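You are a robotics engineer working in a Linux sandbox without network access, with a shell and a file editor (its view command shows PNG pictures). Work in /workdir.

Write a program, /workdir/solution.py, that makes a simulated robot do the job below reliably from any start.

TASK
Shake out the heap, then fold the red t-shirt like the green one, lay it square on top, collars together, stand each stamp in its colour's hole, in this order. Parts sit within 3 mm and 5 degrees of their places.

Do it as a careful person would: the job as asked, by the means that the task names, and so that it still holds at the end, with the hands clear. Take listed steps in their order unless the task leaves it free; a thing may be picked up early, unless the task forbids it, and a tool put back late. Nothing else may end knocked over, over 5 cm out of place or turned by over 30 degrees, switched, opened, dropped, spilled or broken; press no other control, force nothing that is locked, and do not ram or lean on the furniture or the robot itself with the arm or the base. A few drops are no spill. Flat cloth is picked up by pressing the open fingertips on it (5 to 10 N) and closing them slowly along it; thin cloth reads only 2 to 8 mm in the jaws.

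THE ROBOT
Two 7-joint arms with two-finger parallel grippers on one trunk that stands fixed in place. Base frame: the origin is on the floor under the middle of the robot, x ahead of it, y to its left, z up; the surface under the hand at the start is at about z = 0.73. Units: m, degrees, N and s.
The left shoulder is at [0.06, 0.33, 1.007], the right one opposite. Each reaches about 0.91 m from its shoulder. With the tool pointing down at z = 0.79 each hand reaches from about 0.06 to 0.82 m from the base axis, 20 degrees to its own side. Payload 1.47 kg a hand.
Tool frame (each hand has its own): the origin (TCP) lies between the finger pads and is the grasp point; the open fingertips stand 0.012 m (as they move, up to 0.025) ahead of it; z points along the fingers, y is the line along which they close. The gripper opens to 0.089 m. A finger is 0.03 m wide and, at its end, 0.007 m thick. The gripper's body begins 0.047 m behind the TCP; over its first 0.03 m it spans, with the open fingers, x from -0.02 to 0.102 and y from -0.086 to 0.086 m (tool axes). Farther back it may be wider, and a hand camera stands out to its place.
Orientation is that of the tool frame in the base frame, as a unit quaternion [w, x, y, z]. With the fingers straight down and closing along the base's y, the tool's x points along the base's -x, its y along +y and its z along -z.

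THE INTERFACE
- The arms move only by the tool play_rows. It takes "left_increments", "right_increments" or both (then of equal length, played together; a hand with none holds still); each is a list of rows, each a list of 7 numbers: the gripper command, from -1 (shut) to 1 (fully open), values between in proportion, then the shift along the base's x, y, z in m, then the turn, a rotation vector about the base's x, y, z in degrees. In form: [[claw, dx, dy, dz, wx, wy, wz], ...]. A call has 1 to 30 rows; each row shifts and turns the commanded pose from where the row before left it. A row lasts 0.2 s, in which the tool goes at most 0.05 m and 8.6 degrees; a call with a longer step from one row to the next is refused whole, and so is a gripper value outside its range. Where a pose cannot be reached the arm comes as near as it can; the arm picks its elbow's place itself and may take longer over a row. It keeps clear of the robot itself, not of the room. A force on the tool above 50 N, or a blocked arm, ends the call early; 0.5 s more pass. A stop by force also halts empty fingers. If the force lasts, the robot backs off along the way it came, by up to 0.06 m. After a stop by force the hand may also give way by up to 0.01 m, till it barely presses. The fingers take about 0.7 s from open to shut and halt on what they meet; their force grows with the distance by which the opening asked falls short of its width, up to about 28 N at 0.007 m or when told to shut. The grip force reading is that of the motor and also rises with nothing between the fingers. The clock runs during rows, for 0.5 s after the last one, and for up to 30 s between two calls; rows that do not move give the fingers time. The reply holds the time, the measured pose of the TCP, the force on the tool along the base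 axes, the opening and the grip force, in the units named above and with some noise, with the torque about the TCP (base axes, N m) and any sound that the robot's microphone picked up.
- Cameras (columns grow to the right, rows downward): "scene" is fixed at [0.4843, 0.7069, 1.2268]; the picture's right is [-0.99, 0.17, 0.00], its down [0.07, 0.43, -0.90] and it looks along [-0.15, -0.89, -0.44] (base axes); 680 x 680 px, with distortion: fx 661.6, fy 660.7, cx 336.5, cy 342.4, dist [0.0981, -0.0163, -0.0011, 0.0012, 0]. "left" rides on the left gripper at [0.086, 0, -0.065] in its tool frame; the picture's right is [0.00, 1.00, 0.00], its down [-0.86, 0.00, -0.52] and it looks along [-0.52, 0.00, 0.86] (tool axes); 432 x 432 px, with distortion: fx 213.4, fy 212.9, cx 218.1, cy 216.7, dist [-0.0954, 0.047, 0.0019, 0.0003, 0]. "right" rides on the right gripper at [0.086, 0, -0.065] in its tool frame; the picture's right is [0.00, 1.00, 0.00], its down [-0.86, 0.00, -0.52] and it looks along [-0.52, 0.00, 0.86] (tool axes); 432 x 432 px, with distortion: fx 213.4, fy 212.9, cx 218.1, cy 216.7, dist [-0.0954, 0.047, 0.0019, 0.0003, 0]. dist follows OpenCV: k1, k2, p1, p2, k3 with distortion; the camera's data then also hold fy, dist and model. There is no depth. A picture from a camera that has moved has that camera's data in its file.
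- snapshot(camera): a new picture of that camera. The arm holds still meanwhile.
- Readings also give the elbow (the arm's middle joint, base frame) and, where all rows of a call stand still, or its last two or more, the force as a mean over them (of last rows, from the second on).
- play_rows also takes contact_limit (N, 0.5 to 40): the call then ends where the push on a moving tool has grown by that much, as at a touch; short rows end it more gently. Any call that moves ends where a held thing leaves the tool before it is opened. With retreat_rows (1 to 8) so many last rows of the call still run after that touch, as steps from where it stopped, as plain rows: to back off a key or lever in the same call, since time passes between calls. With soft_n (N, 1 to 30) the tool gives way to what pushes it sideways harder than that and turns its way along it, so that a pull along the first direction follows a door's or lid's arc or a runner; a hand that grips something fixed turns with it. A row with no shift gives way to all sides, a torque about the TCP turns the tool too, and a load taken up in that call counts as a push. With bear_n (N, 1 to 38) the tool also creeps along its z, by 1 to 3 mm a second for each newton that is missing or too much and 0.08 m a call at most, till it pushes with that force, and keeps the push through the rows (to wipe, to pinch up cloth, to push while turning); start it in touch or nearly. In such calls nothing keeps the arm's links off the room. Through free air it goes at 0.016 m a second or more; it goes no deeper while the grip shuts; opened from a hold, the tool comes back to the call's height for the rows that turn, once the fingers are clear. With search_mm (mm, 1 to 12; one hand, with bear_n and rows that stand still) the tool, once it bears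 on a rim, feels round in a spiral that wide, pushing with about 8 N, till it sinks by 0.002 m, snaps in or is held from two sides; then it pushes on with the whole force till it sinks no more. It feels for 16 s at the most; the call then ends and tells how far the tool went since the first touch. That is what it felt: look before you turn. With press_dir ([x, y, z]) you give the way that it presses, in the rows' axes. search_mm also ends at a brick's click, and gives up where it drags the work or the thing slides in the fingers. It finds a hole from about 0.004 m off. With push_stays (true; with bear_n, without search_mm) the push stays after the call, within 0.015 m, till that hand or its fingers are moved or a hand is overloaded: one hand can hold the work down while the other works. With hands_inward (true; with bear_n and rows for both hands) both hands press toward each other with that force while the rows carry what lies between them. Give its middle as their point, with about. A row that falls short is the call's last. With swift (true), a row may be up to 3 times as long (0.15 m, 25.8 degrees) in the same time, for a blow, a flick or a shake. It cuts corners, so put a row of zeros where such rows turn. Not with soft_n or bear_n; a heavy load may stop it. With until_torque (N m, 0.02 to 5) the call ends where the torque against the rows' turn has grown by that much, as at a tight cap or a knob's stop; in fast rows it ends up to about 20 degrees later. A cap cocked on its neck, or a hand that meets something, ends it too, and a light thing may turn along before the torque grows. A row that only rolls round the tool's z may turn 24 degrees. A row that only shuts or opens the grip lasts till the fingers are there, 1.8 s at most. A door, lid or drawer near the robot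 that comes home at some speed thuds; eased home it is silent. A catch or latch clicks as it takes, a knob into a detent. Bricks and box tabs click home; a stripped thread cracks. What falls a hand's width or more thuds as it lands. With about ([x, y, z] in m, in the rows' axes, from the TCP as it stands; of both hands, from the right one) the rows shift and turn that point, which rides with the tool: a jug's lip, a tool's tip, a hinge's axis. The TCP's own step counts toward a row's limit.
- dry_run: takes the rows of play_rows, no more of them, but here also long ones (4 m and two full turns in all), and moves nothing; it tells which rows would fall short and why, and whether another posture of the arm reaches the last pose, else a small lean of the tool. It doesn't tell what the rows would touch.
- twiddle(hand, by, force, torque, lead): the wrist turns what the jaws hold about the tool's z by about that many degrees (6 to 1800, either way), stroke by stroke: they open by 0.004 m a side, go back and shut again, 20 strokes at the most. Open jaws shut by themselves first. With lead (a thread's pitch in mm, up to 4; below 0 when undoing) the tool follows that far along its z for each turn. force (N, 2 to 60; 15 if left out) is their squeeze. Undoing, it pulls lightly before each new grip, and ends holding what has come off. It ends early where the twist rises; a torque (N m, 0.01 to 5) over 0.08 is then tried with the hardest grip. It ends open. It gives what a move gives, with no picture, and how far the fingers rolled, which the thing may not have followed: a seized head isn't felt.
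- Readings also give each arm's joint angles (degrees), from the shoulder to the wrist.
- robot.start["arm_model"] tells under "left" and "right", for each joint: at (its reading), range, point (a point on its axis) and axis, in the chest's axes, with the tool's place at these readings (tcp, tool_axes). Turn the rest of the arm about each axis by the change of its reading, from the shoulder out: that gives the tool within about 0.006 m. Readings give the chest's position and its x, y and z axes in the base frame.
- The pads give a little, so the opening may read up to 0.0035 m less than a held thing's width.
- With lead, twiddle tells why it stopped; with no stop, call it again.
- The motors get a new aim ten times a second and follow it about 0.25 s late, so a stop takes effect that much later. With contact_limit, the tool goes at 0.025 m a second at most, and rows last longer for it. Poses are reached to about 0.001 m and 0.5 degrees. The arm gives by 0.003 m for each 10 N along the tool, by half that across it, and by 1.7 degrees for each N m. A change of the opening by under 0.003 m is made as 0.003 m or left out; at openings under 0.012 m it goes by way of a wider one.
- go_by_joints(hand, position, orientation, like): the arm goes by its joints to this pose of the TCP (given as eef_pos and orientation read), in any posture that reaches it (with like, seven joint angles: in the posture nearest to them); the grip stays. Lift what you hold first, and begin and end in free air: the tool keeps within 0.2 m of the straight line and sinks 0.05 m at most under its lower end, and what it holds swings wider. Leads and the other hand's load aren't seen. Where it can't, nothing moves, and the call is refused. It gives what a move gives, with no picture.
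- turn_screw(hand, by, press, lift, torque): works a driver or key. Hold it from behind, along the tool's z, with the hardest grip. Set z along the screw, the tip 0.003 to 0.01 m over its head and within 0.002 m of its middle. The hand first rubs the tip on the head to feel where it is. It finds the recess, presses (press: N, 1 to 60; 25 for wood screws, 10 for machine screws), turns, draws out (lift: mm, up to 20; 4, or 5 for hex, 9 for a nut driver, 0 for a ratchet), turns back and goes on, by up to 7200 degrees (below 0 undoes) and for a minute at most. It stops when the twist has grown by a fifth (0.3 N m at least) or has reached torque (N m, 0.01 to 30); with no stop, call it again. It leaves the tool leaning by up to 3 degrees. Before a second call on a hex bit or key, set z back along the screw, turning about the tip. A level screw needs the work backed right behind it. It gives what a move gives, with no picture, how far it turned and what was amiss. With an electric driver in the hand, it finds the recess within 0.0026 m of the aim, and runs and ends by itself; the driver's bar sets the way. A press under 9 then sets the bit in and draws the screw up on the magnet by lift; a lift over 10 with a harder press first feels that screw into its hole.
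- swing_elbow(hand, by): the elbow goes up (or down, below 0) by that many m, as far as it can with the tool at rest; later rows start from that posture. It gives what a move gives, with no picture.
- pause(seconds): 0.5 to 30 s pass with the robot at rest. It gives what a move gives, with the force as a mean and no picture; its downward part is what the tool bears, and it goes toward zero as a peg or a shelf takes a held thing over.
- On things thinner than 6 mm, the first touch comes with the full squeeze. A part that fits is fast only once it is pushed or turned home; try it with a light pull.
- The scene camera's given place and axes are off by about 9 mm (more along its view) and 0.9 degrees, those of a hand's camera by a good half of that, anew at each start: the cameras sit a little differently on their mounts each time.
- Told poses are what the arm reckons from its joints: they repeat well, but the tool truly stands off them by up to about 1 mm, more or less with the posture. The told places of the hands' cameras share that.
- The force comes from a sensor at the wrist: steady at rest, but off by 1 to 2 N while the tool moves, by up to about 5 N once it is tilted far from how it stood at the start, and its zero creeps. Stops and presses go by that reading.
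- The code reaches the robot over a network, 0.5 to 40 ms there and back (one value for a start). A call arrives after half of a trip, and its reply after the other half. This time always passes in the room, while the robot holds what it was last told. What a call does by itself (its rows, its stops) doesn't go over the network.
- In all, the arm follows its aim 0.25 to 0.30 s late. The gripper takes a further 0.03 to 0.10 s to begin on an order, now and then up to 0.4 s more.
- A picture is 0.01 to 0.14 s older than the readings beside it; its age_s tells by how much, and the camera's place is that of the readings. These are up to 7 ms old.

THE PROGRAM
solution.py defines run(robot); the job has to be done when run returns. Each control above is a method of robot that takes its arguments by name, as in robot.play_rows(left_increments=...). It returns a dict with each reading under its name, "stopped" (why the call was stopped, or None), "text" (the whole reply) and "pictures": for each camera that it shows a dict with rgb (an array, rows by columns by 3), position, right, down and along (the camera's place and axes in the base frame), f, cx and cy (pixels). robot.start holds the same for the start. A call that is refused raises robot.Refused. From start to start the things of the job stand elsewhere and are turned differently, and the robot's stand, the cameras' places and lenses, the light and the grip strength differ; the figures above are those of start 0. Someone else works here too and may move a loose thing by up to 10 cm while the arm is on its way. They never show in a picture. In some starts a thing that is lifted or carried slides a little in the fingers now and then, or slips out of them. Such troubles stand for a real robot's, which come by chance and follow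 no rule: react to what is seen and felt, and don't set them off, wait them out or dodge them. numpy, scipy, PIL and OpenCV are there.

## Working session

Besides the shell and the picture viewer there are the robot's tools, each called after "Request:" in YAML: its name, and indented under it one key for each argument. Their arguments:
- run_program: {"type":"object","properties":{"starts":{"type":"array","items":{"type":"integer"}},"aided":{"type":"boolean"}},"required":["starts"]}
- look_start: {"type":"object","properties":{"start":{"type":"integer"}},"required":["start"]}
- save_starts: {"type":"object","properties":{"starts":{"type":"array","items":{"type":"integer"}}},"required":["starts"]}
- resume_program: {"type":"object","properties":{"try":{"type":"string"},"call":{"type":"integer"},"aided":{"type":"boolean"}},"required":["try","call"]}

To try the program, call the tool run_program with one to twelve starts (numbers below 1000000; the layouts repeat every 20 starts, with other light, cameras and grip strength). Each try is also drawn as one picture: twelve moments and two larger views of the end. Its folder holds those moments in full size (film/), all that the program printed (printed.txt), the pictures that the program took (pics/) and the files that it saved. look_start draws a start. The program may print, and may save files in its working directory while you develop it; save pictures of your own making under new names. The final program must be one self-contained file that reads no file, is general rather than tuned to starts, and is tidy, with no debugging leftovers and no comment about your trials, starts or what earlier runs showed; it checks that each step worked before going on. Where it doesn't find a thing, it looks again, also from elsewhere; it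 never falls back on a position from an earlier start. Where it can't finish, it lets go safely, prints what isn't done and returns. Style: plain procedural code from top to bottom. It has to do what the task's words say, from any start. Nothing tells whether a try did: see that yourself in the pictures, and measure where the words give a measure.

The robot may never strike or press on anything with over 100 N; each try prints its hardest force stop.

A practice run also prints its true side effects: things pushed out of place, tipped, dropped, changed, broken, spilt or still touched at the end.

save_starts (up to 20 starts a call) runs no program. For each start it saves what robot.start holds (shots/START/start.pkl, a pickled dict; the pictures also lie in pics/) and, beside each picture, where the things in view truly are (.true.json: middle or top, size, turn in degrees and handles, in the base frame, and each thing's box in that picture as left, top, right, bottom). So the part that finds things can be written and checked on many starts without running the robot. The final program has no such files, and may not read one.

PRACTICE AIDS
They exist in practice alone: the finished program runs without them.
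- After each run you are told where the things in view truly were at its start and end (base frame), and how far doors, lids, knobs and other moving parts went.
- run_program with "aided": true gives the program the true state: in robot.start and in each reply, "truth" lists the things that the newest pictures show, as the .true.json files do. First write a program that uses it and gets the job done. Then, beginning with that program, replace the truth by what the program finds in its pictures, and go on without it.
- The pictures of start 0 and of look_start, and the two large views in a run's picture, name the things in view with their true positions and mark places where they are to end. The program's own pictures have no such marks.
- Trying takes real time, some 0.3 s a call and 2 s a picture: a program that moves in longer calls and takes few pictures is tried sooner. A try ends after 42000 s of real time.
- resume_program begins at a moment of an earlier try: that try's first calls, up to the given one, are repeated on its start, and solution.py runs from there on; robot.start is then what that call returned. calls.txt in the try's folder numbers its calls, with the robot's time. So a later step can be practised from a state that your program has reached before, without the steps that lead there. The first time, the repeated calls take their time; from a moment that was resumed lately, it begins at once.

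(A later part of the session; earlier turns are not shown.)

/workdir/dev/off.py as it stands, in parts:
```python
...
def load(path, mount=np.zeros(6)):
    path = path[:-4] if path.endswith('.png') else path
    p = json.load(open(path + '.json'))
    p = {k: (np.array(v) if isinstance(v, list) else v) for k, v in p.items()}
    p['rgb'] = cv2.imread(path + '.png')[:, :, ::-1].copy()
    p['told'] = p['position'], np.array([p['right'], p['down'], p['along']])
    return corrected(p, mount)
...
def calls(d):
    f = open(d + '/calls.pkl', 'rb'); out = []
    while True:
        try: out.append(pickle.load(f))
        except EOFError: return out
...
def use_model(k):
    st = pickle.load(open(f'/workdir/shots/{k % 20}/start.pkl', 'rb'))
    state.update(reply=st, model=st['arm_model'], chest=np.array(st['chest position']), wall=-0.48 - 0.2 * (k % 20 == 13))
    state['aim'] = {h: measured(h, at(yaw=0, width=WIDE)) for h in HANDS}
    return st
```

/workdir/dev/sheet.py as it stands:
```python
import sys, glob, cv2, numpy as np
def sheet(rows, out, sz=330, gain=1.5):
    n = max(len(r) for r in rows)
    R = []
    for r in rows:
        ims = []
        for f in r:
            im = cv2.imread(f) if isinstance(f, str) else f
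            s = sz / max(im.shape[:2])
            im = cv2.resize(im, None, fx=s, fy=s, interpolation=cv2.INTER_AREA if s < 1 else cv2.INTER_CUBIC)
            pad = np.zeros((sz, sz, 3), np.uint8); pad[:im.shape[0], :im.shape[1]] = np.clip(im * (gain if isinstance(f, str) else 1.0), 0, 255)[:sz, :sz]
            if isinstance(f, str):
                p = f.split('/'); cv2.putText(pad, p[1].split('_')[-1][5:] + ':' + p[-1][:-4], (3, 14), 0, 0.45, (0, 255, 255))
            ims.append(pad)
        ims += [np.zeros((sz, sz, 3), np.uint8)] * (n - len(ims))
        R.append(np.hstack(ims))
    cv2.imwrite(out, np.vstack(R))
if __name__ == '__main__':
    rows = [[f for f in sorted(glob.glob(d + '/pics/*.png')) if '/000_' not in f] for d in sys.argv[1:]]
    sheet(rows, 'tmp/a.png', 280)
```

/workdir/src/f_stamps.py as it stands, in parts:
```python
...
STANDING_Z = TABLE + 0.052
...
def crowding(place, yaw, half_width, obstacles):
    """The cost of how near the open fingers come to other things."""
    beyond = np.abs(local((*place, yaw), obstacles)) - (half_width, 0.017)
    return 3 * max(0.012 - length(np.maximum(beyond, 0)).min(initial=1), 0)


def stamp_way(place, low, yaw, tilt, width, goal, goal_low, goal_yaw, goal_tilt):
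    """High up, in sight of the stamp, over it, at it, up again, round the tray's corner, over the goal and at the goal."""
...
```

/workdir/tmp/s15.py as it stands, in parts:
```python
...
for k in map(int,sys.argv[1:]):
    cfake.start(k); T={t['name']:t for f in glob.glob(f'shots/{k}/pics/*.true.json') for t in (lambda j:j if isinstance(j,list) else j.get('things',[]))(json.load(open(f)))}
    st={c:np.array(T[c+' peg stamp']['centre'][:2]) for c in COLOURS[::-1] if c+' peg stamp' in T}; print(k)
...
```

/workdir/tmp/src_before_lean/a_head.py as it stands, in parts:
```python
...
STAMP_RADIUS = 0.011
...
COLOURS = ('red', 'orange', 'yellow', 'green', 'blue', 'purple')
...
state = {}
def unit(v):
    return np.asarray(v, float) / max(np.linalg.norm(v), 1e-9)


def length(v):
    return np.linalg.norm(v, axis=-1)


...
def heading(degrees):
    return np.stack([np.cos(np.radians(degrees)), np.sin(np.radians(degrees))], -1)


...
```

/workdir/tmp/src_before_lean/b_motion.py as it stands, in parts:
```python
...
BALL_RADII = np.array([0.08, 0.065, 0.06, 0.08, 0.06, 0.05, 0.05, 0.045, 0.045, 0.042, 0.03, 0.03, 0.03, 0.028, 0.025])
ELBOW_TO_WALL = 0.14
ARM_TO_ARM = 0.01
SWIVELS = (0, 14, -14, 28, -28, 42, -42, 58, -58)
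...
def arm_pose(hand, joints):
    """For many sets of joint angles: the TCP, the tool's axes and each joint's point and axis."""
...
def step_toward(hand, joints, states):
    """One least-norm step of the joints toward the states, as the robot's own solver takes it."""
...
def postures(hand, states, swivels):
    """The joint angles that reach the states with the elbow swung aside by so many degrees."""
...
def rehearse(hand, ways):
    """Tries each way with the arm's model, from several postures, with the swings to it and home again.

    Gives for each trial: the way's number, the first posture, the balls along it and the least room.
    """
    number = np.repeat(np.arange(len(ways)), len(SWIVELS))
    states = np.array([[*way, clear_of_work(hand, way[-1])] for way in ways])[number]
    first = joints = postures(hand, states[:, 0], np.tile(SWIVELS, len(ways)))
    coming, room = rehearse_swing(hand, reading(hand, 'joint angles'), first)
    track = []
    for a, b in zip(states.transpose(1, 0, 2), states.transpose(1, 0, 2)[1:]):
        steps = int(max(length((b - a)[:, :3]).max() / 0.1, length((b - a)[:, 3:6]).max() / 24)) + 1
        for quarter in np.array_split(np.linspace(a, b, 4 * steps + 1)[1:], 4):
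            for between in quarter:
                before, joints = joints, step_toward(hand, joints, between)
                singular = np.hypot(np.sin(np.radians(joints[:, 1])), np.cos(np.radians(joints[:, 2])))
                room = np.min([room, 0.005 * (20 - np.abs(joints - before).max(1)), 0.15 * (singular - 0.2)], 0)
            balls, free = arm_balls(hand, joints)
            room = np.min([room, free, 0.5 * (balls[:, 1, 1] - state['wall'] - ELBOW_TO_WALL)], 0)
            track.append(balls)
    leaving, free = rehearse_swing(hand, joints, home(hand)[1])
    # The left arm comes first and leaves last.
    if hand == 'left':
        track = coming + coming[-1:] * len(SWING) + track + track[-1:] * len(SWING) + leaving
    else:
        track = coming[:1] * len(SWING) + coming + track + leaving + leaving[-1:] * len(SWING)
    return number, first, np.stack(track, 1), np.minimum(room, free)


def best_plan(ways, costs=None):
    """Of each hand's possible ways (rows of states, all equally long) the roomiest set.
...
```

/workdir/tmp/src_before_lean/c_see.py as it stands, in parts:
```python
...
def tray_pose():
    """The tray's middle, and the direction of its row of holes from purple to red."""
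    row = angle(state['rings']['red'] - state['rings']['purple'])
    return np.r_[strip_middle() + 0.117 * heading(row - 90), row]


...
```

```bash
cd /workdir; python3 - <<'E'
import numpy as np,re
np.set_printoptions(precision=3,suppress=True,linewidth=200)
R=np.load('tmp/k3.npy')
for r in R[((R[:,2]==1)&(R[:,3]==0)&(R[:,4]<0.42))|(R[:,5]>0.04)]:
    log=open(f'runs/025_start{int(r[0])}/log.txt').read()
    i=log.index(f'#{int(r[1])} '); step=re.search(r'\* STEP (\S+ \S+)',log[i:]); opts=re.findall(r'\* option (\S+)',log[max(0,i-6000):i])[-2:]
    print(r, step and step[1], opts, re.findall(r'J=\[[^]]*\]',log[i:].split('\n')[0]))
E
grep -h -B1 "held thing left" runs/0{08,09,1*,2*}_*/log.txt | grep -v "^--" | paste - - | sed -E 's/.*(n=[0-9]+).* r (\[[^]]*\]).*(row [0-9]+).*/\1 \2 \3/' | cut -c1-120 | grep "^n="
```

```text
[140.    106.      1.      0.      0.33    0.011   0.263] diagonal True ['0.0385', '0.0387'] ['J=[-25, -2, 0, 100, 0, 83, 131]', 'J=[130, 21, -87, 92, 21, 88, 33]']
[140.    108.      1.      0.      0.1     0.088   0.196] diagonal True ['0.0385', '0.0387'] ['J=[-25, 0, 0, 97, 0, 83, 130]', 'J=[138, 17, -92, 95, 17, 86, 35]']
[140.    110.      1.      0.      0.322   0.007   0.242] diagonal True ['0.0385', '0.0387'] ['J=[-12, 53, 3, 71, -3, 56, 146]', 'J=[74, 51, -50, 97, 46, 55, -3]']
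[141.    614.      1.      1.      0.13    0.055   0.211] None [] ['J=[160, 40, -121, 153, 42, 70, 7]']
[143.    803.      0.      0.      0.972   0.11    0.796] hem False ['-0.0431', '0.024'] ['J=[3, 40, -3, 25, 2, 96, 144]', 'J=[30, 22, 3, 58, 1, 72, 7]']
[143.    803.      1.      0.      1.      0.044   0.198] hem False ['-0.0431', '0.024'] ['J=[3, 40, -3, 25, 2, 96, 144]', 'J=[30, 22, 3, 58, 1, 72, 7]']
[145.    105.      1.      0.      0.348   0.007   0.267] diagonal True ['0.0379', '0.0392'] ['J=[-27, -2, 2, 99, 0, 83, -47]', 'J=[128, 21, -86, 91, 21, 87, -108]']
[145.    107.      1.      0.      0.244   0.044   0.199] diagonal True ['0.0379', '0.0392'] ['J=[-28, 2, 1, 94, 0, 84, -49]', 'J=[141, 22, -100, 97, 22, 87, -110]']
[146.    106.      1.      0.      0.311   0.019   0.255] diagonal True ['0.0365', '0.0369'] ['J=[-28, 0, 2, 97, 0, 83, -37]', 'J=[137, 22, -94, 95, 22, 87, 37]']
[146.    108.      1.      0.      0.364   0.013   0.235] diagonal True ['0.0365', '0.0369'] ['J=[-28, 3, 1, 93, 0, 84, -38]', 'J=[146, 22, -104, 99, 22, 87, 36]']
[146.    110.      1.      0.      0.415   0.006   0.253] diagonal True ['0.0365', '0.0369'] ['J=[-14, 57, 3, 65, -4, 59, -22]', 'J=[76, 50, -52, 100, 48, 55, 1]']
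[147.    412.      1.      1.      0.119   0.316   0.155] None [] ['J=[160, 40, -121, 153, 42, 70, 7]']
[ 148.    1399.       1.       1.       0.077    0.339   -0.004] None [] ['J=[160, 40, -121, 153, 43, 70, 6]']
[149.    588.      1.      0.      0.369   0.009   0.272] diagonal True ['0.0374', '0.0378'] ['J=[-26, -2, 2, 99, 0, 83, 129]', 'J=[128, 24, -88, 91, 24, 88, 67]']
[149.    590.      1.      0.      0.272   0.03    0.218] diagonal True ['0.0374', '0.0378'] ['J=[-26, 2, 0, 94, 0, 84, 127]', 'J=[142, 21, -100, 97, 21, 87, 68]']
[149.    592.      1.      0.      0.395   0.006   0.248] diagonal True ['0.0374', '0.0378'] ['J=[-13, 55, 2, 68, -2, 57, 143]', 'J=[74, 51, -51, 99, 48, 55, 31]']
[ 149.    1020.       1.       0.       0.402    0.003    0.282] half True ['0.021', '-0.0548'] ['J=[105, -61, -98, 138, -83, 52, -147]', 'J=[64, 68, -47, 61, 68, 61, 57]']
[ 149.    1086.       1.       1.       0.08     0.06     0.199] None [] ['J=[160, 40, -121, 153, 43, 70, 7]']
[150.    409.      1.      0.      0.419   0.014   0.18 ] tray True ['-0.0131', '0.0198'] ['J=[18, 49, 46, 89, -39, 59, -15]']
n=14 [ 0.5949 -0.1394  0.8608] row 5
n=17 [ 0.6494 -0.3791  0.8604] row 5
n=12 [ 0.4974 -0.1249  0.8598] row 9
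n=25 [ 0.4907 -0.0544  0.8601] row 13
n=30 [ 0.5994 -0.1333  0.8594] row 12
n=22 [ 0.5687 -0.0634  0.8597] row 7
n=17 [ 0.6319 -0.0979  0.8608] row 6
n=27 [ 0.3734 -0.0556  0.8602] row 20
n=5 [0.5152 0.0932 0.7607] row 4
n=19 [ 0.5304 -0.0532  0.8598] row 13
n=22 [0.4956 0.0219 0.8594] row 6
n=5 [0.4891 0.0197 0.7697] row 5
n=23 [ 0.4903 -0.0559  0.8598] row 13
n=27 [ 0.3148 -0.0545  0.8601] row 22
n=29 [ 0.6026 -0.1719  0.8599] row 11
n=17 [ 0.3801 -0.0455  0.8601] row 11
n=5 [0.4738 0.0047 0.7684] row 5
n=22 [ 0.5316 -0.0529  0.8598] row 10
n=16 [ 0.5455 -0.0758  0.8604] row 5
n=16 [ 0.5189 -0.0553  0.8128] row 3
n=23 [ 0.4994 -0.0577  0.8598] row 12
n=30 [ 0.2992 -0.1259  0.8606] row 30
n=29 [ 0.6013 -0.1401  0.8598] row 12
n=18 [ 0.5773 -0.0517  0.8597] row 9
n=17 [ 0.6008 -0.062   0.8599] row 7
```

```bash
cd /workdir; cat dev/fake.py | head -80; ls tmp/*.py | wc -l; grep -l "seat_stamp\|stand_stamps" tmp/*.py dev/*.py; python3 -c "
import json; print(json.dumps(json.load(open('shots/5/pics/000_scene.true.json')))[:700])"
```

```text
"""Kinematic stand-in for the robot: checks row limits and code paths only."""
import pickle, numpy as np, copy
from scipy.spatial.transform import Rotation as Rot
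class Refused(Exception): pass
class Fake:
    Refused = Refused
    def __init__(s, k, pic=None):
        s.start = pickle.load(open(f'/workdir/shots/{k}/start.pkl', 'rb')); s.r = {a: copy.deepcopy(b) for a, b in s.start.items() if a != 'pictures'}; s.pic = pic; s.track = []
    def play_rows(s, left_increments=None, right_increments=None, swift=False, **kw):
        r = s.r = copy.deepcopy(s.r); n = 0
        for h, rows in (('left', left_increments), ('right', right_increments)):
            if not rows: continue
            assert 1 <= len(rows) <= 30; n = len(rows)
            w, x, y, z = r[h + '_orientation']; R = Rot.from_quat([x, y, z, w]); p = np.array(r[h + '_eef_pos'], float)
            for row in rows:
                f = 3 if swift else 1
                roll = np.linalg.norm(np.cross(row[4:], R.as_matrix()[:, 2])) < 0.5 and np.linalg.norm(row[1:4]) < 1e-3
                assert np.linalg.norm(row[1:4]) <= 0.05 * f and np.linalg.norm(row[4:]) <= (24 if roll and not swift else 8.6 * f) and -1 <= row[0] <= 1, row
                p = p + row[1:4]; R = Rot.from_rotvec(row[4:], degrees=True) * R
            x, y, z, w = R.as_quat(); r[h + '_orientation'] = [w, x, y, z]; r[h + '_eef_pos'] = p.tolist(); r[h + '_width'] = max((rows[-1][0] + 1) * 0.0444, 0.005)
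        r['t'] += 0.2 * n + 0.5; r['text'] = ''
        return r
    def swing_elbow(s, **k): return s.r
    def pause(s, **k): return s.r
    def snapshot(s, camera):
        return dict(pictures={camera: s.start['pictures']['left']}, truth=[dict(name='red t-shirt', lies_open=0, own_corners=[[.35, .1, .73], [.5, .25, .73], [.35, .25, .73], [.5, .1, .73]], neck=0, top_z=0)])
85
tmp/s15.py
tmp/s7.py
tmp/solution015.py
tmp/solution_025.py
tmp/t9.py
dev/m_piles.py
dev/m_stamps.py
dev/x3.py
{"time_s": 0.0, "things": [{"name": "red t-shirt", "centre": [0.438, 0.165, 0.757], "corners": [[0.361, 0.071, 0.737], [0.49, 0.083, 0.774], [0.562, 0.223, 0.733], [0.347, 0.239, 0.738]], "top_z": 0.807, "own_corners": [[0.446, 0.172, 0.731], [0.389, 0.158, 0.731], [0.35, 0.149, 0.732], [0.527, 0.186, 0.731]], "lies_open": 0.24, "neck": [0.338, 0.204, 0.733], "box": [259, 466, 455, 605]}, {"name": "red peg stamp", "centre": [0.622, -0.308, 0.758], "size": [0.022, 0.022, 0.056], "yaw": -60.0, "tilt": 0, "foot_top_z": [0.73, 0.786], "box": [122, 364, 138, 398]}, {"name": "orange peg stamp", "centre": [0.607, -0.135, 0.758], "size": [0.022, 0.022, 0.056], "yaw": -109.0, "tilt": 0, "foot_top_z":
```

```bash
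cd /workdir; cat > tmp/k4.py <<'E'
import sys; sys.path.insert(0,'/workdir/dev'); sys.path.insert(0,'/workdir/tmp')
from k1 import *
C=calls('runs/025_start145'); use_model(145); state.update({k:v for k,v in C[322][3].items()}); base=dict(C[314][2])
row=tray_pose()[2]
def sing_of(way,q):
    S=np.concatenate([np.linspace(a,b,int(max(length((b-a)[:3])/0.02,length((b-a)[3:6])/4))+2) for a,b in zip(way,way[1:])]); q=q[None]; Q=[]
    for s in S: q=step_toward('right',q,s[None]); Q.append(q[0])
    Q=np.array(Q); return np.hypot(np.sin(np.radians(Q[:,1])),np.cos(np.radians(Q[:,2]))).min(), (arm_pose('right',Q)[2][:,3,1]-state['wall']).min()
for colour in ('purple','blue','green','red'):
  for tilt in (0,-12,12,-24,24):
    out=[]
    for x,yaw in ((0.55,180),(0.62,255),(0.68,120),(0.6,0)):
        ways=[stamp_way(np.array([x,-0.3]),STANDING_Z,yaw,tilt,0.044,state['rings'][colour],STANDING_Z+0.004,end,tilt) for end in (row,row+180)]
        state['reply']=dict(base)
        room1,plan=best_plan({'right':[ways[0][:6]]}); q=plan['right'][1][None]
        for s in np.concatenate([np.linspace(a,b,8) for a,b in zip(ways[0][:5],ways[0][1:6])]): q=step_toward('right',q,s[None])
        state['reply']['right_joint angles']=q[0]
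        rest=[w[5:] for w in ways]; rest+=[np.r_[[np.r_[w[0,:3],w[1,3:]]],w[1:]] for w in rest]
        room,plan=best_plan({'right':rest}); w,q=plan['right']
        out.append(f"{room1:.3f} {room:.3f} s{sing_of(w,q)[0]:.2f} w{sing_of(w,q)[1]:.2f} y{w[0,3]:.0f}>{w[-1,3]:.0f}")
    print(colour,tilt,*out,sep=' | ')
E
timeout 570 python3 tmp/k4.py
```

```text
purple | 0 | 0.040 -0.010 s0.51 w0.23 y180>180 | 0.040 -0.009 s0.87 w0.13 y255>180 | 0.040 0.001 s0.75 w0.14 y120>180 | -0.021 0.011 s0.72 w0.16 y0>-180
purple | -12 | 0.039 -0.010 s0.99 w0.12 y0>0 | 0.040 -0.000 s0.21 w0.22 y255>360 | 0.040 -0.001 s0.85 w0.16 y0>0 | -0.022 0.013 s0.51 w0.16 y0>0
purple | 12 | 0.040 0.013 s0.42 w0.25 y180>180 | 0.040 0.015 s0.30 w0.23 y180>180 | 0.040 0.016 s0.30 w0.23 y180>180 | -0.009 0.017 s0.30 w0.23 y-180>-180
purple | -24 | 0.017 -0.008 s0.94 w0.13 y0>0 | 0.040 0.007 s0.97 w0.16 y255>360 | 0.040 0.010 s0.87 w0.17 y0>0 | -0.008 0.010 s0.87 w0.17 y0>0
purple | 24 | 0.040 0.016 s0.85 w0.17 y180>180 | 0.030 0.013 s0.91 w0.17 y255>180 | 0.031 0.014 s0.72 w0.33 y120>180 | -0.020 0.024 s0.43 w0.29 y0>-180
blue | 0 | 0.040 -0.002 s0.51 w0.26 y180>180 | 0.040 0.002 s0.45 w0.25 y180>180 | 0.040 0.003 s0.82 w0.16 y180>180 | -0.021 0.016 s0.75 w0.17 y0>-180
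blue | -12 | 0.039 -0.001 s0.99 w0.15 y0>0 | 0.040 0.006 s0.96 w0.16 y255>360 | 0.040 0.002 s0.99 w0.15 y0>0 | -0.022 0.015 s0.85 w0.17 y0>0
blue | 12 | 0.040 0.024 s0.33 w0.26 y180>180 | 0.040 0.018 s0.51 w0.29 y255>180 | 0.040 0.011 s0.27 w0.23 y180>180 | -0.009 0.011 s0.27 w0.23 y-180>-180
blue | -24 | 0.017 -0.002 s0.66 w0.15 y0>0 | 0.040 0.012 s0.97 w0.17 y255>360 | 0.040 0.010 s1.00 w0.17 y0>0 | -0.008 0.010 s0.63 w0.17 y0>0
blue | 24 | 0.040 0.019 s0.87 w0.18 y180>180 | 0.030 0.017 s0.92 w0.18 y255>180 | 0.031 0.022 s0.72 w0.35 y120>180 | -0.020 0.024 s0.51 w0.31 y0>-180
green | 0 | 0.040 0.012 s0.40 w0.28 y180>180 | 0.040 0.018 s0.33 w0.26 y180>180 | 0.040 0.018 s0.33 w0.26 y180>180 | -0.021 0.017 s0.82 w0.18 y-180>-180
green | -12 | 0.039 0.002 s0.89 w0.15 y0>0 | 0.040 0.014 s0.96 w0.17 y255>360 | 0.040 0.011 s1.00 w0.17 y0>0 | -0.022 0.019 s0.86 w0.18 y0>0
green | 12 | 0.040 0.019 s0.83 w0.18 y180>180 | 0.040 0.030 s0.53 w0.31 y255>180 | 0.040 0.013 s0.98 w0.17 y120>180 | -0.009 0.006 s0.75 w0.36 y-180>-180
green | -24 | 0.017 -0.002 s0.92 w0.19 y0>0 | 0.040 0.014 s0.91 w0.19 y255>360 | 0.040 0.010 s1.00 w0.18 y0>0 | -0.008 0.010 s0.92 w0.18 y0>0
green | 24 | 0.040 0.024 s0.66 w0.20 y180>180 | 0.030 0.025 s0.60 w0.20 y255>180 | 0.031 0.024 s0.69 w0.20 y120>180 | -0.020 0.029 s0.45 w0.21 y0>-180
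red | 0 | 0.040 0.040 s0.53 w0.26 y180>180 | 0.040 0.040 s0.59 w0.25 y180>180 | 0.040 0.040 s0.74 w0.23 y120>180 | -0.021 0.035 s0.86 w0.22 y0>-180
red | -12 | 0.039 0.033 s0.45 w0.30 y180>180 | 0.040 0.033 s0.46 w0.30 y180>180 | 0.040 0.033 s0.46 w0.30 y180>180 | -0.022 0.028 s1.03 w0.21 y0>0
red | 12 | 0.040 0.040 s0.93 w0.24 y180>180 | 0.040 0.040 s0.77 w0.27 y180>180 | 0.040 0.040 s0.81 w0.26 y120>180 | -0.009 0.027 s0.79 w0.37 y-180>-180
red | -24 | 0.017 0.020 s0.47 w0.30 y180>180 | 0.040 0.021 s0.35 w0.27 y255>180 | 0.040 0.017 s1.00 w0.18 y120>180 | -0.008 0.016 s0.99 w0.18 y-180>-180
red | 24 | 0.040 0.040 s1.02 w0.25 y180>180 | 0.030 0.032 s0.99 w0.26 y255>180 | 0.031 0.040 s1.04 w0.25 y120>180 | -0.020 0.040 s1.04 w0.23 y0>-180
```

```bash
cd /workdir; cat > tmp/k5.py <<'E'
"""k5.py slope offset elbow layouts... : stamp plans on the true layouts"""
import sys; sys.path.insert(0,'/workdir/dev'); sys.path.insert(0,'/workdir/tmp')
import off
from off import *
slope,offset,elbow=map(float,sys.argv[1:4])
src=open('/workdir/src/b_motion.py').read().replace('0.15 * (singular - 0.2)',f'{slope} * (singular - {offset})').replace('ELBOW_TO_WALL = 0.14',f'ELBOW_TO_WALL = {elbow}')
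exec(src,off.__dict__)
C=calls('runs/025_start145'); rings=C[322][3]['rings']; base=dict(C[314][2])
def sing_of(way,q):
    S=np.concatenate([np.linspace(a,b,int(max(length((b-a)[:3])/0.02,length((b-a)[3:6])/4))+2) for a,b in zip(way,way[1:])]); q=q[None]; Q=[]
    for s in S: q=step_toward('right',q,s[None]); Q.append(q[0])
    Q=np.array(Q); return np.hypot(np.sin(np.radians(Q[:,1])),np.cos(np.radians(Q[:,2]))).min(), (arm_pose('right',Q)[2][:,3,1]-state['wall']).min()
for k in map(int,sys.argv[4:]):
    use_model(k); dy=-0.2*(k==13); state['wall']=-0.484+dy; state['rings']={c:r+(0,dy) for c,r in rings.items()}; state['reply']=dict(base); row=tray_pose()[2]
    P={}
    for f in glob.glob(f'shots/{k}/pics/*.true.json'):
        for t in json.load(open(f))['things']:
            if 'stamp' in t['name']: P[t['name'].split()[0]]=np.array(t['centre'][:2])
    out=[]
    for colour in COLOURS[::-1][:3]:
        if colour not in P: continue
        place=P.pop(colour); obstacles=np.reshape([p+STAMP_RADIUS*heading(np.arange(0,360,30)) for p in P.values()],(-1,2))
        grips = [(yaw, tilt, end) for yaw in range(0, 360, 15) for tilt in (0, -12, 12, -24, 24) for end in (row, row + 180)]
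        ways = [stamp_way(place, STANDING_Z, yaw, tilt, 0.044, state['rings'][colour], STANDING_Z + 0.004, end, tilt) for yaw, tilt, end in grips]
        costs=[crowding(place, yaw, 0.036, obstacles) + 3e-5 * tilt ** 2+2e-5 * abs(w[-1, 3] - w[0, 3]) for (yaw, tilt, _),w in zip(grips,ways)]
        room,plan=off.best_plan({'right':ways},{'right':costs}); w,q=plan['right']; s,wl=sing_of(w,q)
        tw=[sing_of(w,postures('right',w[:1],np.array([sw]))[0]) for sw in np.array([-5,5])+SWIVELS[np.argmin([np.abs(postures('right',w[:1],np.array([float(v)]))[0]-q).max() for v in SWIVELS])]]
        out.append(f"{colour[:2]} r{room:.3f} s{s:.2f}/{min(t[0] for t in tw):.2f} w{wl:.2f}/{min(t[1] for t in tw):.2f} t{w[-1,4:6]@heading(w[-1,3]):3.0f} c{crowding(place,w[0,3],0.036,obstacles):.3f}")
    print(k,*out,sep=' | ',flush=True)
E
(timeout 570 python3 tmp/k5.py 0.15 0.2 0.14 $(seq 0 19) > tmp/o1.txt &  timeout 570 python3 tmp/k5.py 0.3 0.32 0.13 $(seq 0 19) > tmp/o2.txt; wait); cat tmp/o1.txt; echo; cat tmp/o2.txt
```

```text
0 | pu r0.016 s0.32/0.04 w0.23/0.20 t 12 c0.000 | bl r0.021 s0.32/0.15 w0.25/0.21 t 12 c0.000 | gr r0.035 s0.44/0.04 w0.29/0.12 t 12 c0.000
1 | pu r0.016 s0.34/0.09 w0.24/0.17 t 12 c0.000 | bl r0.022 s0.32/0.02 w0.25/0.06 t 12 c0.000 | gr r0.018 s0.87/0.79 w0.18/0.16 t 12 c0.000
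2 | pu r0.016 s0.76/0.62 w0.17/0.16 t-12 c0.000 | bl r0.024 s0.33/0.22 w0.26/0.21 t 12 c0.000 | gr r0.025 s0.38/0.05 w0.27/0.14 t 12 c0.000
3 | pu r0.017 s0.32/0.08 w0.23/0.19 t 12 c0.000 | bl r0.021 s0.31/0.02 w0.25/0.04 t 12 c0.001 | gr r0.031 s0.43/0.19 w0.29/0.23 t 12 c0.000
4 | pu r0.019 s0.70/0.55 w0.18/0.16 t 12 c0.000 | bl r0.023 s0.33/0.21 w0.25/0.21 t 12 c0.000 | gr r0.033 s0.46/0.23 w0.29/0.24 t 12 c0.000
5 | pu r0.015 s0.29/0.39 w0.24/0.03 t 12 c0.000 | bl r0.026 s0.35/0.09 w0.25/0.20 t 12 c0.000 | gr r0.034 s0.44/0.11 w0.29/0.21 t 12 c0.000
6 | pu r0.017 s0.33/0.09 w0.24/0.20 t 12 c0.000 | bl r0.022 s0.32/0.19 w0.25/0.21 t 12 c0.000 | gr r0.035 s0.44/0.11 w0.29/0.21 t 12 c0.000
7 | pu r0.017 s0.28/0.27 w0.24/0.02 t 12 c0.000 | bl r0.022 s0.33/0.17 w0.26/0.04 t 12 c0.000 | gr r0.033 s0.45/0.16 w0.29/0.22 t 12 c0.000
8 | pu r0.017 s0.31/0.14 w0.24/0.01 t 12 c0.000 | bl r0.025 s0.36/0.27 w0.26/0.22 t 12 c0.003 | gr r0.034 s0.45/0.12 w0.29/0.21 t 12 c0.000
9 | pu r0.016 s0.34/0.10 w0.24/0.19 t 12 c0.000 | bl r0.025 s0.35/0.09 w0.25/0.20 t 12 c0.000 | gr r0.030 s0.51/0.22 w0.30/0.24 t 12 c0.000
10 | pu r0.017 s0.31/0.15 w0.23/0.01 t 12 c0.000 | bl r0.024 s0.39/0.27 w0.27/0.23 t 12 c0.000 | gr r0.031 s0.49/0.24 w0.30/0.24 t 12 c0.000
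11 | pu r0.017 s0.32/0.14 w0.24/0.01 t 12 c0.000 | bl r0.026 s0.34/0.06 w0.26/0.20 t 12 c0.000 | gr r0.032 s0.41/0.17 w0.28/0.22 t 12 c0.000
12 | pu r0.021 s0.67/0.54 w0.18/0.17 t 12 c0.000 | bl r0.025 s0.37/0.27 w0.27/0.22 t 12 c0.000 | gr r0.030 s0.41/0.15 w0.28/0.22 t 12 c0.000
13 | pu r0.038 s0.93/0.86 w0.30/0.28 t 24 c0.000 | bl r0.034 s0.86/0.72 w0.27/0.24 t 12 c0.000 | gr r0.045 s0.91/0.82 w0.31/0.30 t 12 c0.000
14 | pu r0.031 s0.46/0.20 w0.28/0.21 t 24 c0.000 | bl r0.023 s0.33/0.20 w0.25/0.21 t 12 c0.000 | gr r0.032 s0.48/0.27 w0.30/0.25 t 12 c0.000
15 | pu r0.016 s0.50/0.38 w0.24/0.23 t 12 c0.000 | bl r0.025 s0.38/0.27 w0.27/0.22 t 12 c0.000 | gr r0.033 s0.47/0.24 w0.29/0.24 t 12 c0.020
16 | pu r0.018 s0.72/0.56 w0.18/0.16 t 12 c0.000 | bl r0.023 s0.42/0.28 w0.28/0.24 t 12 c0.000 | gr r0.032 s0.46/0.28 w0.29/0.25 t 12 c0.000
17 | pu r0.018 s0.61/0.45 w0.18/0.16 t 12 c0.000 | bl r0.025 s0.37/0.17 w0.27/0.20 t 12 c0.000 | gr r0.034 s0.46/0.23 w0.29/0.24 t 12 c0.000
18 | pu r0.021 s0.67/0.53 w0.18/0.17 t 12 c0.000 | bl r0.026 s0.37/0.27 w0.27/0.22 t 12 c0.000 | gr r0.034 s0.46/0.10 w0.29/0.21 t 12 c0.000
19 | pu r0.030 s0.45/0.26 w0.28/0.24 t 24 c0.000 | bl r0.025 s0.38/0.24 w0.25/0.05 t 12 c0.000 | gr r0.032 s0.48/0.26 w0.30/0.25 t 12 c0.000

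0 | pu r0.029 s0.48/0.30 w0.29/0.25 t 24 c0.000 | bl r0.022 s0.42/0.27 w0.28/0.23 t 12 c0.000 | gr r0.033 s0.46/0.22 w0.29/0.24 t 12 c0.000
1 | pu r0.030 s0.47/0.20 w0.28/0.23 t 24 c0.000 | bl r0.024 s0.41/0.16 w0.26/0.05 t 12 c0.000 | gr r0.023 s0.87/0.79 w0.18/0.16 t 12 c0.000
2 | pu r0.021 s0.76/0.62 w0.17/0.16 t-12 c0.000 | bl r0.021 s0.44/0.28 w0.28/0.24 t 12 c0.000 | gr r0.040 s0.49/0.39 w0.24/0.21 t 24 c0.000
3 | pu r0.028 s0.49/0.31 w0.29/0.26 t 24 c0.000 | bl r0.017 s0.86/0.77 w0.16/0.15 t 12 c0.001 | gr r0.027 s0.72/0.54 w0.18/0.17 t  0 c0.000
4 | pu r0.024 s0.70/0.55 w0.18/0.16 t 12 c0.000 | bl r0.021 s0.43/0.27 w0.28/0.23 t 12 c0.000 | gr r0.033 s0.46/0.23 w0.29/0.24 t 12 c0.000
5 | pu r0.032 s0.44/0.20 w0.28/0.21 t 24 c0.004 | bl r0.021 s0.46/0.10 w0.24/0.21 t 12 c0.000 | gr r0.034 s0.44/0.11 w0.29/0.21 t 12 c0.000
6 | pu r0.028 s0.48/0.30 w0.29/0.26 t 24 c0.000 | bl r0.038 s0.49/0.22 w0.28/0.23 t 24 c0.000 | gr r0.035 s0.44/0.11 w0.29/0.21 t 12 c0.000
7 | pu r0.029 s0.48/0.30 w0.29/0.25 t 24 c0.000 | bl r0.036 s0.52/0.26 w0.29/0.25 t 24 c0.000 | gr r0.033 s0.45/0.16 w0.29/0.22 t 12 c0.000
8 | pu r0.014 s0.78/0.65 w0.16/0.14 t 12 c0.000 | bl r0.019 s0.46/0.31 w0.28/0.25 t 12 c0.000 | gr r0.034 s0.45/0.12 w0.29/0.21 t 12 c0.000
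9 | pu r0.027 s0.42/0.20 w0.28/0.23 t 24 c0.000 | bl r0.020 s0.46/0.10 w0.24/0.21 t 12 c0.000 | gr r0.030 s0.51/0.22 w0.30/0.24 t 12 c0.000
10 | pu r0.014 s0.39/0.19 w0.24/0.21 t 12 c0.000 | bl r0.024 s0.39/0.27 w0.27/0.23 t 12 c0.000 | gr r0.031 s0.49/0.24 w0.30/0.24 t 12 c0.000
11 | pu r0.014 s0.40/0.20 w0.25/0.21 t 12 c0.000 | bl r0.022 s0.44/0.07 w0.25/0.18 t 12 c0.000 | gr r0.033 s0.45/0.31 w0.26/0.11 t 12 c0.000
12 | pu r0.026 s0.67/0.54 w0.18/0.17 t 12 c0.000 | bl r0.023 s0.37/0.27 w0.27/0.22 t 12 c0.000 | gr r0.031 s0.50/0.32 w0.30/0.26 t 12 c0.000
13 | pu r0.038 s0.93/0.86 w0.30/0.28 t 24 c0.000 | bl r0.037 s0.53/0.29 w0.21/0.18 t 12 c0.000 | gr r0.045 s0.91/0.82 w0.31/0.30 t 12 c0.000
14 | pu r0.031 s0.46/0.20 w0.28/0.21 t 24 c0.000 | bl r0.021 s0.44/0.27 w0.28/0.23 t 12 c0.000 | gr r0.032 s0.48/0.27 w0.30/0.25 t 12 c0.000
15 | pu r0.018 s0.66/0.52 w0.17/0.15 t 12 c0.000 | bl r0.023 s0.40/0.20 w0.27/0.21 t 12 c0.000 | gr r0.023 s0.88/0.66 w0.18/0.17 t-12 c0.011
16 | pu r0.023 s0.72/0.56 w0.18/0.16 t 12 c0.000 | bl r0.023 s0.42/0.28 w0.28/0.24 t 12 c0.000 | gr r0.032 s0.46/0.28 w0.29/0.25 t 12 c0.000
17 | pu r0.023 s0.61/0.45 w0.18/0.16 t 12 c0.000 | bl r0.024 s0.37/0.17 w0.27/0.20 t 12 c0.000 | gr r0.034 s0.46/0.23 w0.29/0.24 t 12 c0.000
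18 | pu r0.026 s0.67/0.53 w0.18/0.17 t 12 c0.000 | bl r0.020 s0.82/0.73 w0.18/0.17 t 12 c0.000 | gr r0.034 s0.46/0.10 w0.29/0.21 t 12 c0.000
19 | pu r0.030 s0.45/0.26 w0.28/0.24 t 24 c0.000 | bl r0.038 s0.50/0.15 w0.25/0.16 t 24 c0.000 | gr r0.032 s0.48/0.26 w0.30/0.25 t 12 c0.000
```

```bash
cd /workdir; python3 - <<'E'
import sys; sys.path.insert(0,'dev')
from off import *
use_model(145); D=[]
for d in sorted(glob.glob('runs/025_start*')):
    for name,kw,r,st in calls(d):
        if name=='go_by_joints' and kw['hand']=='right' and abs(kw['position'][2]-1.12)>1e-3:
            like=np.array(kw['like']); real=np.array(r['right_joint angles'])
            P=arm_pose('right',np.array([like,real]))[2]; ax=unit(P[0,5]-P[0,1])
            e=[p[3]-p[1]-ax*((p[3]-p[1])@ax) for p in P]
            D.append((*like[:4],*(real-like)[:3],np.degrees(np.arcsin(np.cross(unit(e[0]),unit(e[1]))@ax)),kw['position'][2]))
D=np.array(D); print(len(D), np.percentile(D[:,7],[0,1,5,25,50,75,95,99,100]))
S=D[(np.abs(D[:,8]-0.89)<1e-3)]
np.set_printoptions(precision=1,suppress=True)
print(S[np.argsort(S[:,2])][::2,:8])
E
```

```text
715 [-4.6067 -2.9255 -1.0395 -0.2697  0.4064  1.4288  3.1373  3.8848  5.0906]
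[[ 69.   52.5 -83.1 105.5  -0.3  -2.3   1.6   2.8]
 [ 70.4  54.6 -78.   94.8  -0.5  -2.6   2.5   3.5]
 [ 71.1  39.  -74.8 109.5  -1.   -2.4   2.1   2.9]
 [ 66.3  39.6 -73.4 107.5  -1.3  -2.3   2.3   3. ]
 [ 62.7  39.7 -73.3 107.4  -1.4  -2.7   2.6   3.5]
 [ 43.4  58.5 -71.7  78.1  -1.1  -2.1   3.4   3.6]
 [ 68.4  41.8 -69.1 101.2  -1.1  -2.3   2.4   3. ]
 [ 52.6  42.1 -68.6 100.4  -1.2  -2.3   2.6   3.1]
 [ 56.4  42.4 -67.9  99.3  -1.6  -2.3   3.    3.3]
 [ 67.1  42.9 -67.1  97.9  -1.5  -2.2   2.8   3.1]
 [ 58.3  44.8 -63.8  92.2  -1.7  -2.1   3.2   3.3]
 [ 43.8  46.  -62.   88.8  -1.9  -2.2   3.5   3.7]
 [ 66.1  46.1 -61.8  88.4  -1.9  -2.1   3.5   3.6]
 [ 55.2  50.  -56.7  77.3  -1.7  -1.6   3.4   3.3]
 [ 33.2  50.1 -56.5  77.   -1.4  -1.8   3.3   3.3]
 [ 32.3  51.3 -55.2  73.7  -2.1  -1.6   3.9   3.8]
 [ 52.6  51.9 -54.6  72.1   0.1   0.5  -0.7  -0.7]
 [ 43.8  52.2 -54.3  71.2  -1.7  -1.7   3.8   3.7]
 [ 42.8  33.4 -54.3  99.8  -2.7  -1.7   3.9   2.9]
 [ 45.6  33.6 -53.9  99.4  -2.8  -1.7   4.    3. ]
 [ 49.3  16.8 -53.  117.    1.3   0.6  -1.6  -0.9]
 [ 41.8  54.2 -52.4  66.   -0.7  -0.7   1.6   1.7]
 [ 51.9  35.3 -50.9  95.4  -2.5  -1.7   3.5   2.9]
 [ 50.5  37.1 -48.   91.2  -1.7  -1.1   2.6   2.1]
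 [ 37.6  38.  -46.7  89.1  -2.3  -1.    3.    2.5]
 [ 39.1  38.3 -46.4  88.6  -2.5  -1.5   3.6   3.1]
 [ 56.3  38.5 -46.1  88.   -2.   -0.8   2.8   2.1]
 [ 47.8  39.  -45.5  87.   -2.2  -0.9   2.9   2.3]
 [ 47.1  39.5 -45.   85.9  -1.8  -1.3   2.9   2.5]
 [ 50.   40.5 -43.8  83.7  -2.1  -0.8   2.9   2.3]
 [ 49.4  42.5 -41.7  79.3  -1.6  -0.8   2.5   2.1]
 [ 43.5  43.8 -40.5  76.6  -1.7  -0.7   2.6   2.2]
 [ 28.5  48.2 -37.1  67.3  -0.9  -0.2   1.3   1.2]
 [ 29.7  48.5 -36.9  66.6   0.5   0.5  -1.3  -1. ]
 [ 14.9  23.3 -35.6 104.4  -1.7  -0.7   2.1   1.1]
 [ 40.5  24.9 -33.1 101.6  -1.1  -0.4   1.3   0.8]
 [  5.9  30.8 -26.7  91.3  -0.7  -0.3   1.    0.7]
 [ 33.3  10.3  -1.2 131.4  -0.4   0.1   0.3   0.1]
 [ 34.3  10.6  -0.9 130.9   0.7   0.   -0.5  -0.2]
 [ 33.1  11.7  -0.7 129.5  -2.1   0.2   2.1   0.5]
 [ -0.2  24.1   0.   97.9   0.8   0.2  -0.9  -0.4]
 [ 45.2  -0.9   0.  131.4  -0.8  -0.1   0.7   0. ]
 [-26.8  45.   19.1  66.4   0.5  -0.   -0.9  -0.5]
 [-40.4 -37.6  79.1 133.7   0.5   1.4  -0.2   1.5]]
```

```bash
cd /workdir; sed -i 's/np.array(\[-5,5\])/np.array([-6,6])/' tmp/k5.py; (timeout 570 python3 tmp/k5.py 0.15 0.32 0.14 $(seq 0 19) > tmp/o1.txt &  timeout 570 python3 tmp/k5.py 0.12 0.35 0.13 $(seq 0 19) > tmp/o2.txt; wait); cat tmp/o1.txt; echo; cat tmp/o2.txt
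```

```text
0 | pu r0.028 s0.48/0.26 w0.29/0.24 t 24 c0.000 | bl r0.019 s0.42/0.27 w0.28/0.22 t 12 c0.000 | gr r0.027 s0.55/0.34 w0.31/0.27 t 12 c0.000
1 | pu r0.013 s0.42/0.15 w0.25/0.21 t 12 c0.000 | bl r0.020 s0.45/0.21 w0.27/0.21 t 12 c0.000 | gr r0.018 s0.87/0.77 w0.18/0.16 t 12 c0.000
2 | pu r0.016 s0.76/0.59 w0.17/0.15 t-12 c0.000 | bl r0.021 s0.44/0.27 w0.28/0.23 t 12 c0.000 | gr r0.018 s0.87/0.56 w0.18/0.15 t-12 c0.000
3 | pu r0.028 s0.49/0.27 w0.29/0.25 t 24 c0.000 | bl r0.017 s0.51/0.29 w0.29/0.24 t 12 c0.000 | gr r0.022 s0.72/0.50 w0.18/0.17 t  0 c0.000
4 | pu r0.019 s0.70/0.51 w0.18/0.16 t 12 c0.000 | bl r0.020 s0.43/0.27 w0.28/0.22 t 12 c0.000 | gr r0.027 s0.55/0.34 w0.31/0.27 t 12 c0.000
5 | pu r0.011 s0.52/0.40 w0.25/0.23 t 12 c0.000 | bl r0.021 s0.46/0.20 w0.24/0.05 t 12 c0.000 | gr r0.028 s0.51/0.25 w0.30/0.24 t 12 c0.000
6 | pu r0.028 s0.48/0.26 w0.29/0.24 t 24 c0.000 | bl r0.019 s0.42/0.27 w0.28/0.22 t 12 c0.000 | gr r0.030 s0.52/0.28 w0.30/0.25 t 12 c0.000
7 | pu r0.028 s0.48/0.25 w0.29/0.24 t 24 c0.000 | bl r0.019 s0.49/0.21 w0.29/0.22 t 12 c0.000 | gr r0.029 s0.53/0.29 w0.31/0.26 t 12 c0.000
8 | pu r0.013 s0.39/0.16 w0.24/0.18 t 12 c0.000 | bl r0.019 s0.46/0.28 w0.28/0.24 t 12 c0.000 | gr r0.028 s0.51/0.25 w0.30/0.24 t 12 c0.000
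9 | pu r0.013 s0.41/0.16 w0.25/0.21 t 12 c0.000 | bl r0.020 s0.46/0.20 w0.24/0.05 t 12 c0.000 | gr r0.027 s0.51/0.08 w0.30/0.20 t 12 c0.000
10 | pu r0.013 s0.39/0.17 w0.24/0.19 t 12 c0.000 | bl r0.021 s0.44/0.25 w0.28/0.22 t 12 c0.000 | gr r0.026 s0.49/0.15 w0.30/0.22 t 12 c0.000
11 | pu r0.014 s0.40/0.17 w0.25/0.19 t 12 c0.000 | bl r0.018 s0.47/0.26 w0.27/0.22 t 12 c0.000 | gr r0.029 s0.51/0.29 w0.30/0.25 t 12 c0.000
12 | pu r0.021 s0.67/0.51 w0.18/0.17 t 12 c0.000 | bl r0.018 s0.48/0.28 w0.29/0.24 t 12 c0.000 | gr r0.027 s0.50/0.27 w0.30/0.25 t 12 c0.000
13 | pu r0.038 s0.93/0.84 w0.30/0.27 t 24 c0.000 | bl r0.034 s0.86/0.69 w0.27/0.23 t 12 c0.000 | gr r0.045 s0.91/0.80 w0.31/0.29 t 12 c0.000
14 | pu r0.011 s0.52/0.40 w0.25/0.23 t 12 c0.000 | bl r0.021 s0.44/0.27 w0.28/0.22 t 12 c0.000 | gr r0.025 s0.57/0.37 w0.32/0.27 t 12 c0.000
15 | pu r0.016 s0.50/0.35 w0.24/0.22 t 12 c0.000 | bl r0.033 s0.57/0.22 w0.27/0.23 t 24 c0.000 | gr r0.018 s0.88/0.60 w0.18/0.16 t-12 c0.011
16 | pu r0.018 s0.72/0.52 w0.18/0.16 t 12 c0.000 | bl r0.020 s0.45/0.17 w0.28/0.05 t 12 c0.000 | gr r0.027 s0.55/0.37 w0.31/0.27 t 12 c0.000
17 | pu r0.018 s0.61/0.41 w0.18/0.16 t 12 c0.000 | bl r0.017 s0.50/0.27 w0.28/0.23 t 12 c0.000 | gr r0.028 s0.51/0.25 w0.30/0.24 t 12 c0.000
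18 | pu r0.021 s0.67/0.50 w0.18/0.17 t 12 c0.000 | bl r0.017 s0.82/0.71 w0.18/0.16 t 12 c0.000 | gr r0.026 s0.56/0.37 w0.31/0.27 t 12 c0.000
19 | pu r0.012 s0.44/0.23 w0.25/0.23 t 12 c0.000 | bl r0.020 s0.44/0.18 w0.26/0.21 t 12 c0.000 | gr r0.025 s0.57/0.37 w0.32/0.27 t 12 c0.000

0 | pu r0.011 s0.46/0.24 w0.25/0.23 t 12 c0.000 | bl r0.015 s0.53/0.33 w0.29/0.25 t 12 c0.000 | gr r0.022 s0.90/0.61 w0.18/0.15 t 12 c0.000
1 | pu r0.010 s0.42/0.15 w0.25/0.21 t 12 c0.000 | bl r0.017 s0.50/0.28 w0.26/0.24 t 12 c0.000 | gr r0.023 s0.87/0.77 w0.18/0.16 t 12 c0.000
2 | pu r0.021 s0.76/0.59 w0.17/0.15 t-12 c0.000 | bl r0.018 s0.49/0.26 w0.27/0.22 t 12 c0.000 | gr r0.023 s0.87/0.56 w0.18/0.15 t-12 c0.000
3 | pu r0.011 s0.46/0.26 w0.25/0.23 t 12 c0.000 | bl r0.017 s0.86/0.75 w0.16/0.15 t 12 c0.001 | gr r0.027 s0.72/0.50 w0.18/0.17 t  0 c0.000
4 | pu r0.024 s0.70/0.51 w0.18/0.16 t 12 c0.000 | bl r0.012 s0.95/0.82 w0.15/0.12 t 12 c0.000 | gr r0.025 s0.84/0.70 w0.18/0.16 t 12 c0.000
5 | pu r0.011 s0.52/0.40 w0.25/0.23 t 12 c0.000 | bl r0.018 s0.49/0.27 w0.26/0.22 t 12 c0.000 | gr r0.026 s0.57/0.34 w0.30/0.27 t 12 c0.000
6 | pu r0.011 s0.46/0.27 w0.25/0.23 t 12 c0.000 | bl r0.012 s0.95/0.83 w0.16/0.13 t 12 c0.000 | gr r0.026 s0.70/0.46 w0.18/0.17 t  0 c0.000
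7 | pu r0.011 s0.45/0.24 w0.25/0.23 t 12 c0.000 | bl r0.017 s0.90/0.60 w0.16/0.12 t 12 c0.000 | gr r0.023 s0.81/0.67 w0.18/0.16 t  0 c0.000
8 | pu r0.014 s0.78/0.62 w0.16/0.14 t 12 c0.000 | bl r0.016 s0.91/0.42 w0.16/0.13 t-12 c0.000 | gr r0.026 s0.57/0.34 w0.29/0.27 t 12 c0.000
9 | pu r0.009 s0.75/0.58 w0.15/0.13 t 12 c0.000 | bl r0.017 s0.49/0.27 w0.26/0.22 t 12 c0.000 | gr r0.018 s0.88/0.77 w0.17/0.15 t  0 c0.000
10 | pu r0.006 s0.71/0.50 w0.14/0.12 t  0 c0.000 | bl r0.018 s0.49/0.31 w0.29/0.25 t 12 c0.000 | gr r0.024 s0.84/0.72 w0.18/0.16 t 12 c0.000
11 | pu r0.024 s0.55/0.33 w0.30/0.26 t 24 c0.000 | bl r0.018 s0.47/0.26 w0.27/0.22 t 12 c0.000 | gr r0.021 s0.93/0.67 w0.17/0.16 t 12 c0.000
12 | pu r0.026 s0.67/0.51 w0.18/0.17 t 12 c0.000 | bl r0.018 s0.48/0.28 w0.29/0.24 t 12 c0.000 | gr r0.022 s0.78/0.61 w0.17/0.16 t  0 c0.000
13 | pu r0.038 s0.93/0.84 w0.30/0.27 t 24 c0.000 | bl r0.034 s0.86/0.69 w0.27/0.23 t 12 c0.000 | gr r0.045 s0.91/0.80 w0.31/0.29 t 12 c0.000
14 | pu r0.011 s0.52/0.40 w0.25/0.23 t 12 c0.000 | bl r0.014 s0.54/0.34 w0.29/0.26 t 12 c0.000 | gr r0.025 s0.57/0.37 w0.32/0.27 t 12 c0.000
15 | pu r0.018 s0.66/0.48 w0.17/0.15 t 12 c0.000 | bl r0.018 s0.48/0.27 w0.27/0.23 t 12 c0.000 | gr r0.023 s0.88/0.60 w0.18/0.16 t-12 c0.011
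16 | pu r0.023 s0.72/0.52 w0.18/0.16 t 12 c0.000 | bl r0.014 s0.91/0.78 w0.16/0.13 t 12 c0.000 | gr r0.024 s0.55/0.37 w0.31/0.27 t 12 c0.000
17 | pu r0.023 s0.61/0.41 w0.18/0.16 t 12 c0.000 | bl r0.017 s0.50/0.27 w0.28/0.23 t 12 c0.000 | gr r0.022 s0.82/0.69 w0.17/0.16 t  0 c0.000
18 | pu r0.026 s0.67/0.50 w0.18/0.17 t 12 c0.000 | bl r0.020 s0.82/0.71 w0.18/0.16 t 12 c0.000 | gr r0.025 s0.83/0.69 w0.18/0.16 t 12 c0.000
19 | pu r0.012 s0.44/0.23 w0.25/0.23 t 12 c0.000 | bl r0.016 s0.49/0.28 w0.25/0.24 t 12 c0.000 | gr r0.025 s0.57/0.37 w0.32/0.27 t 12 c0.000
```

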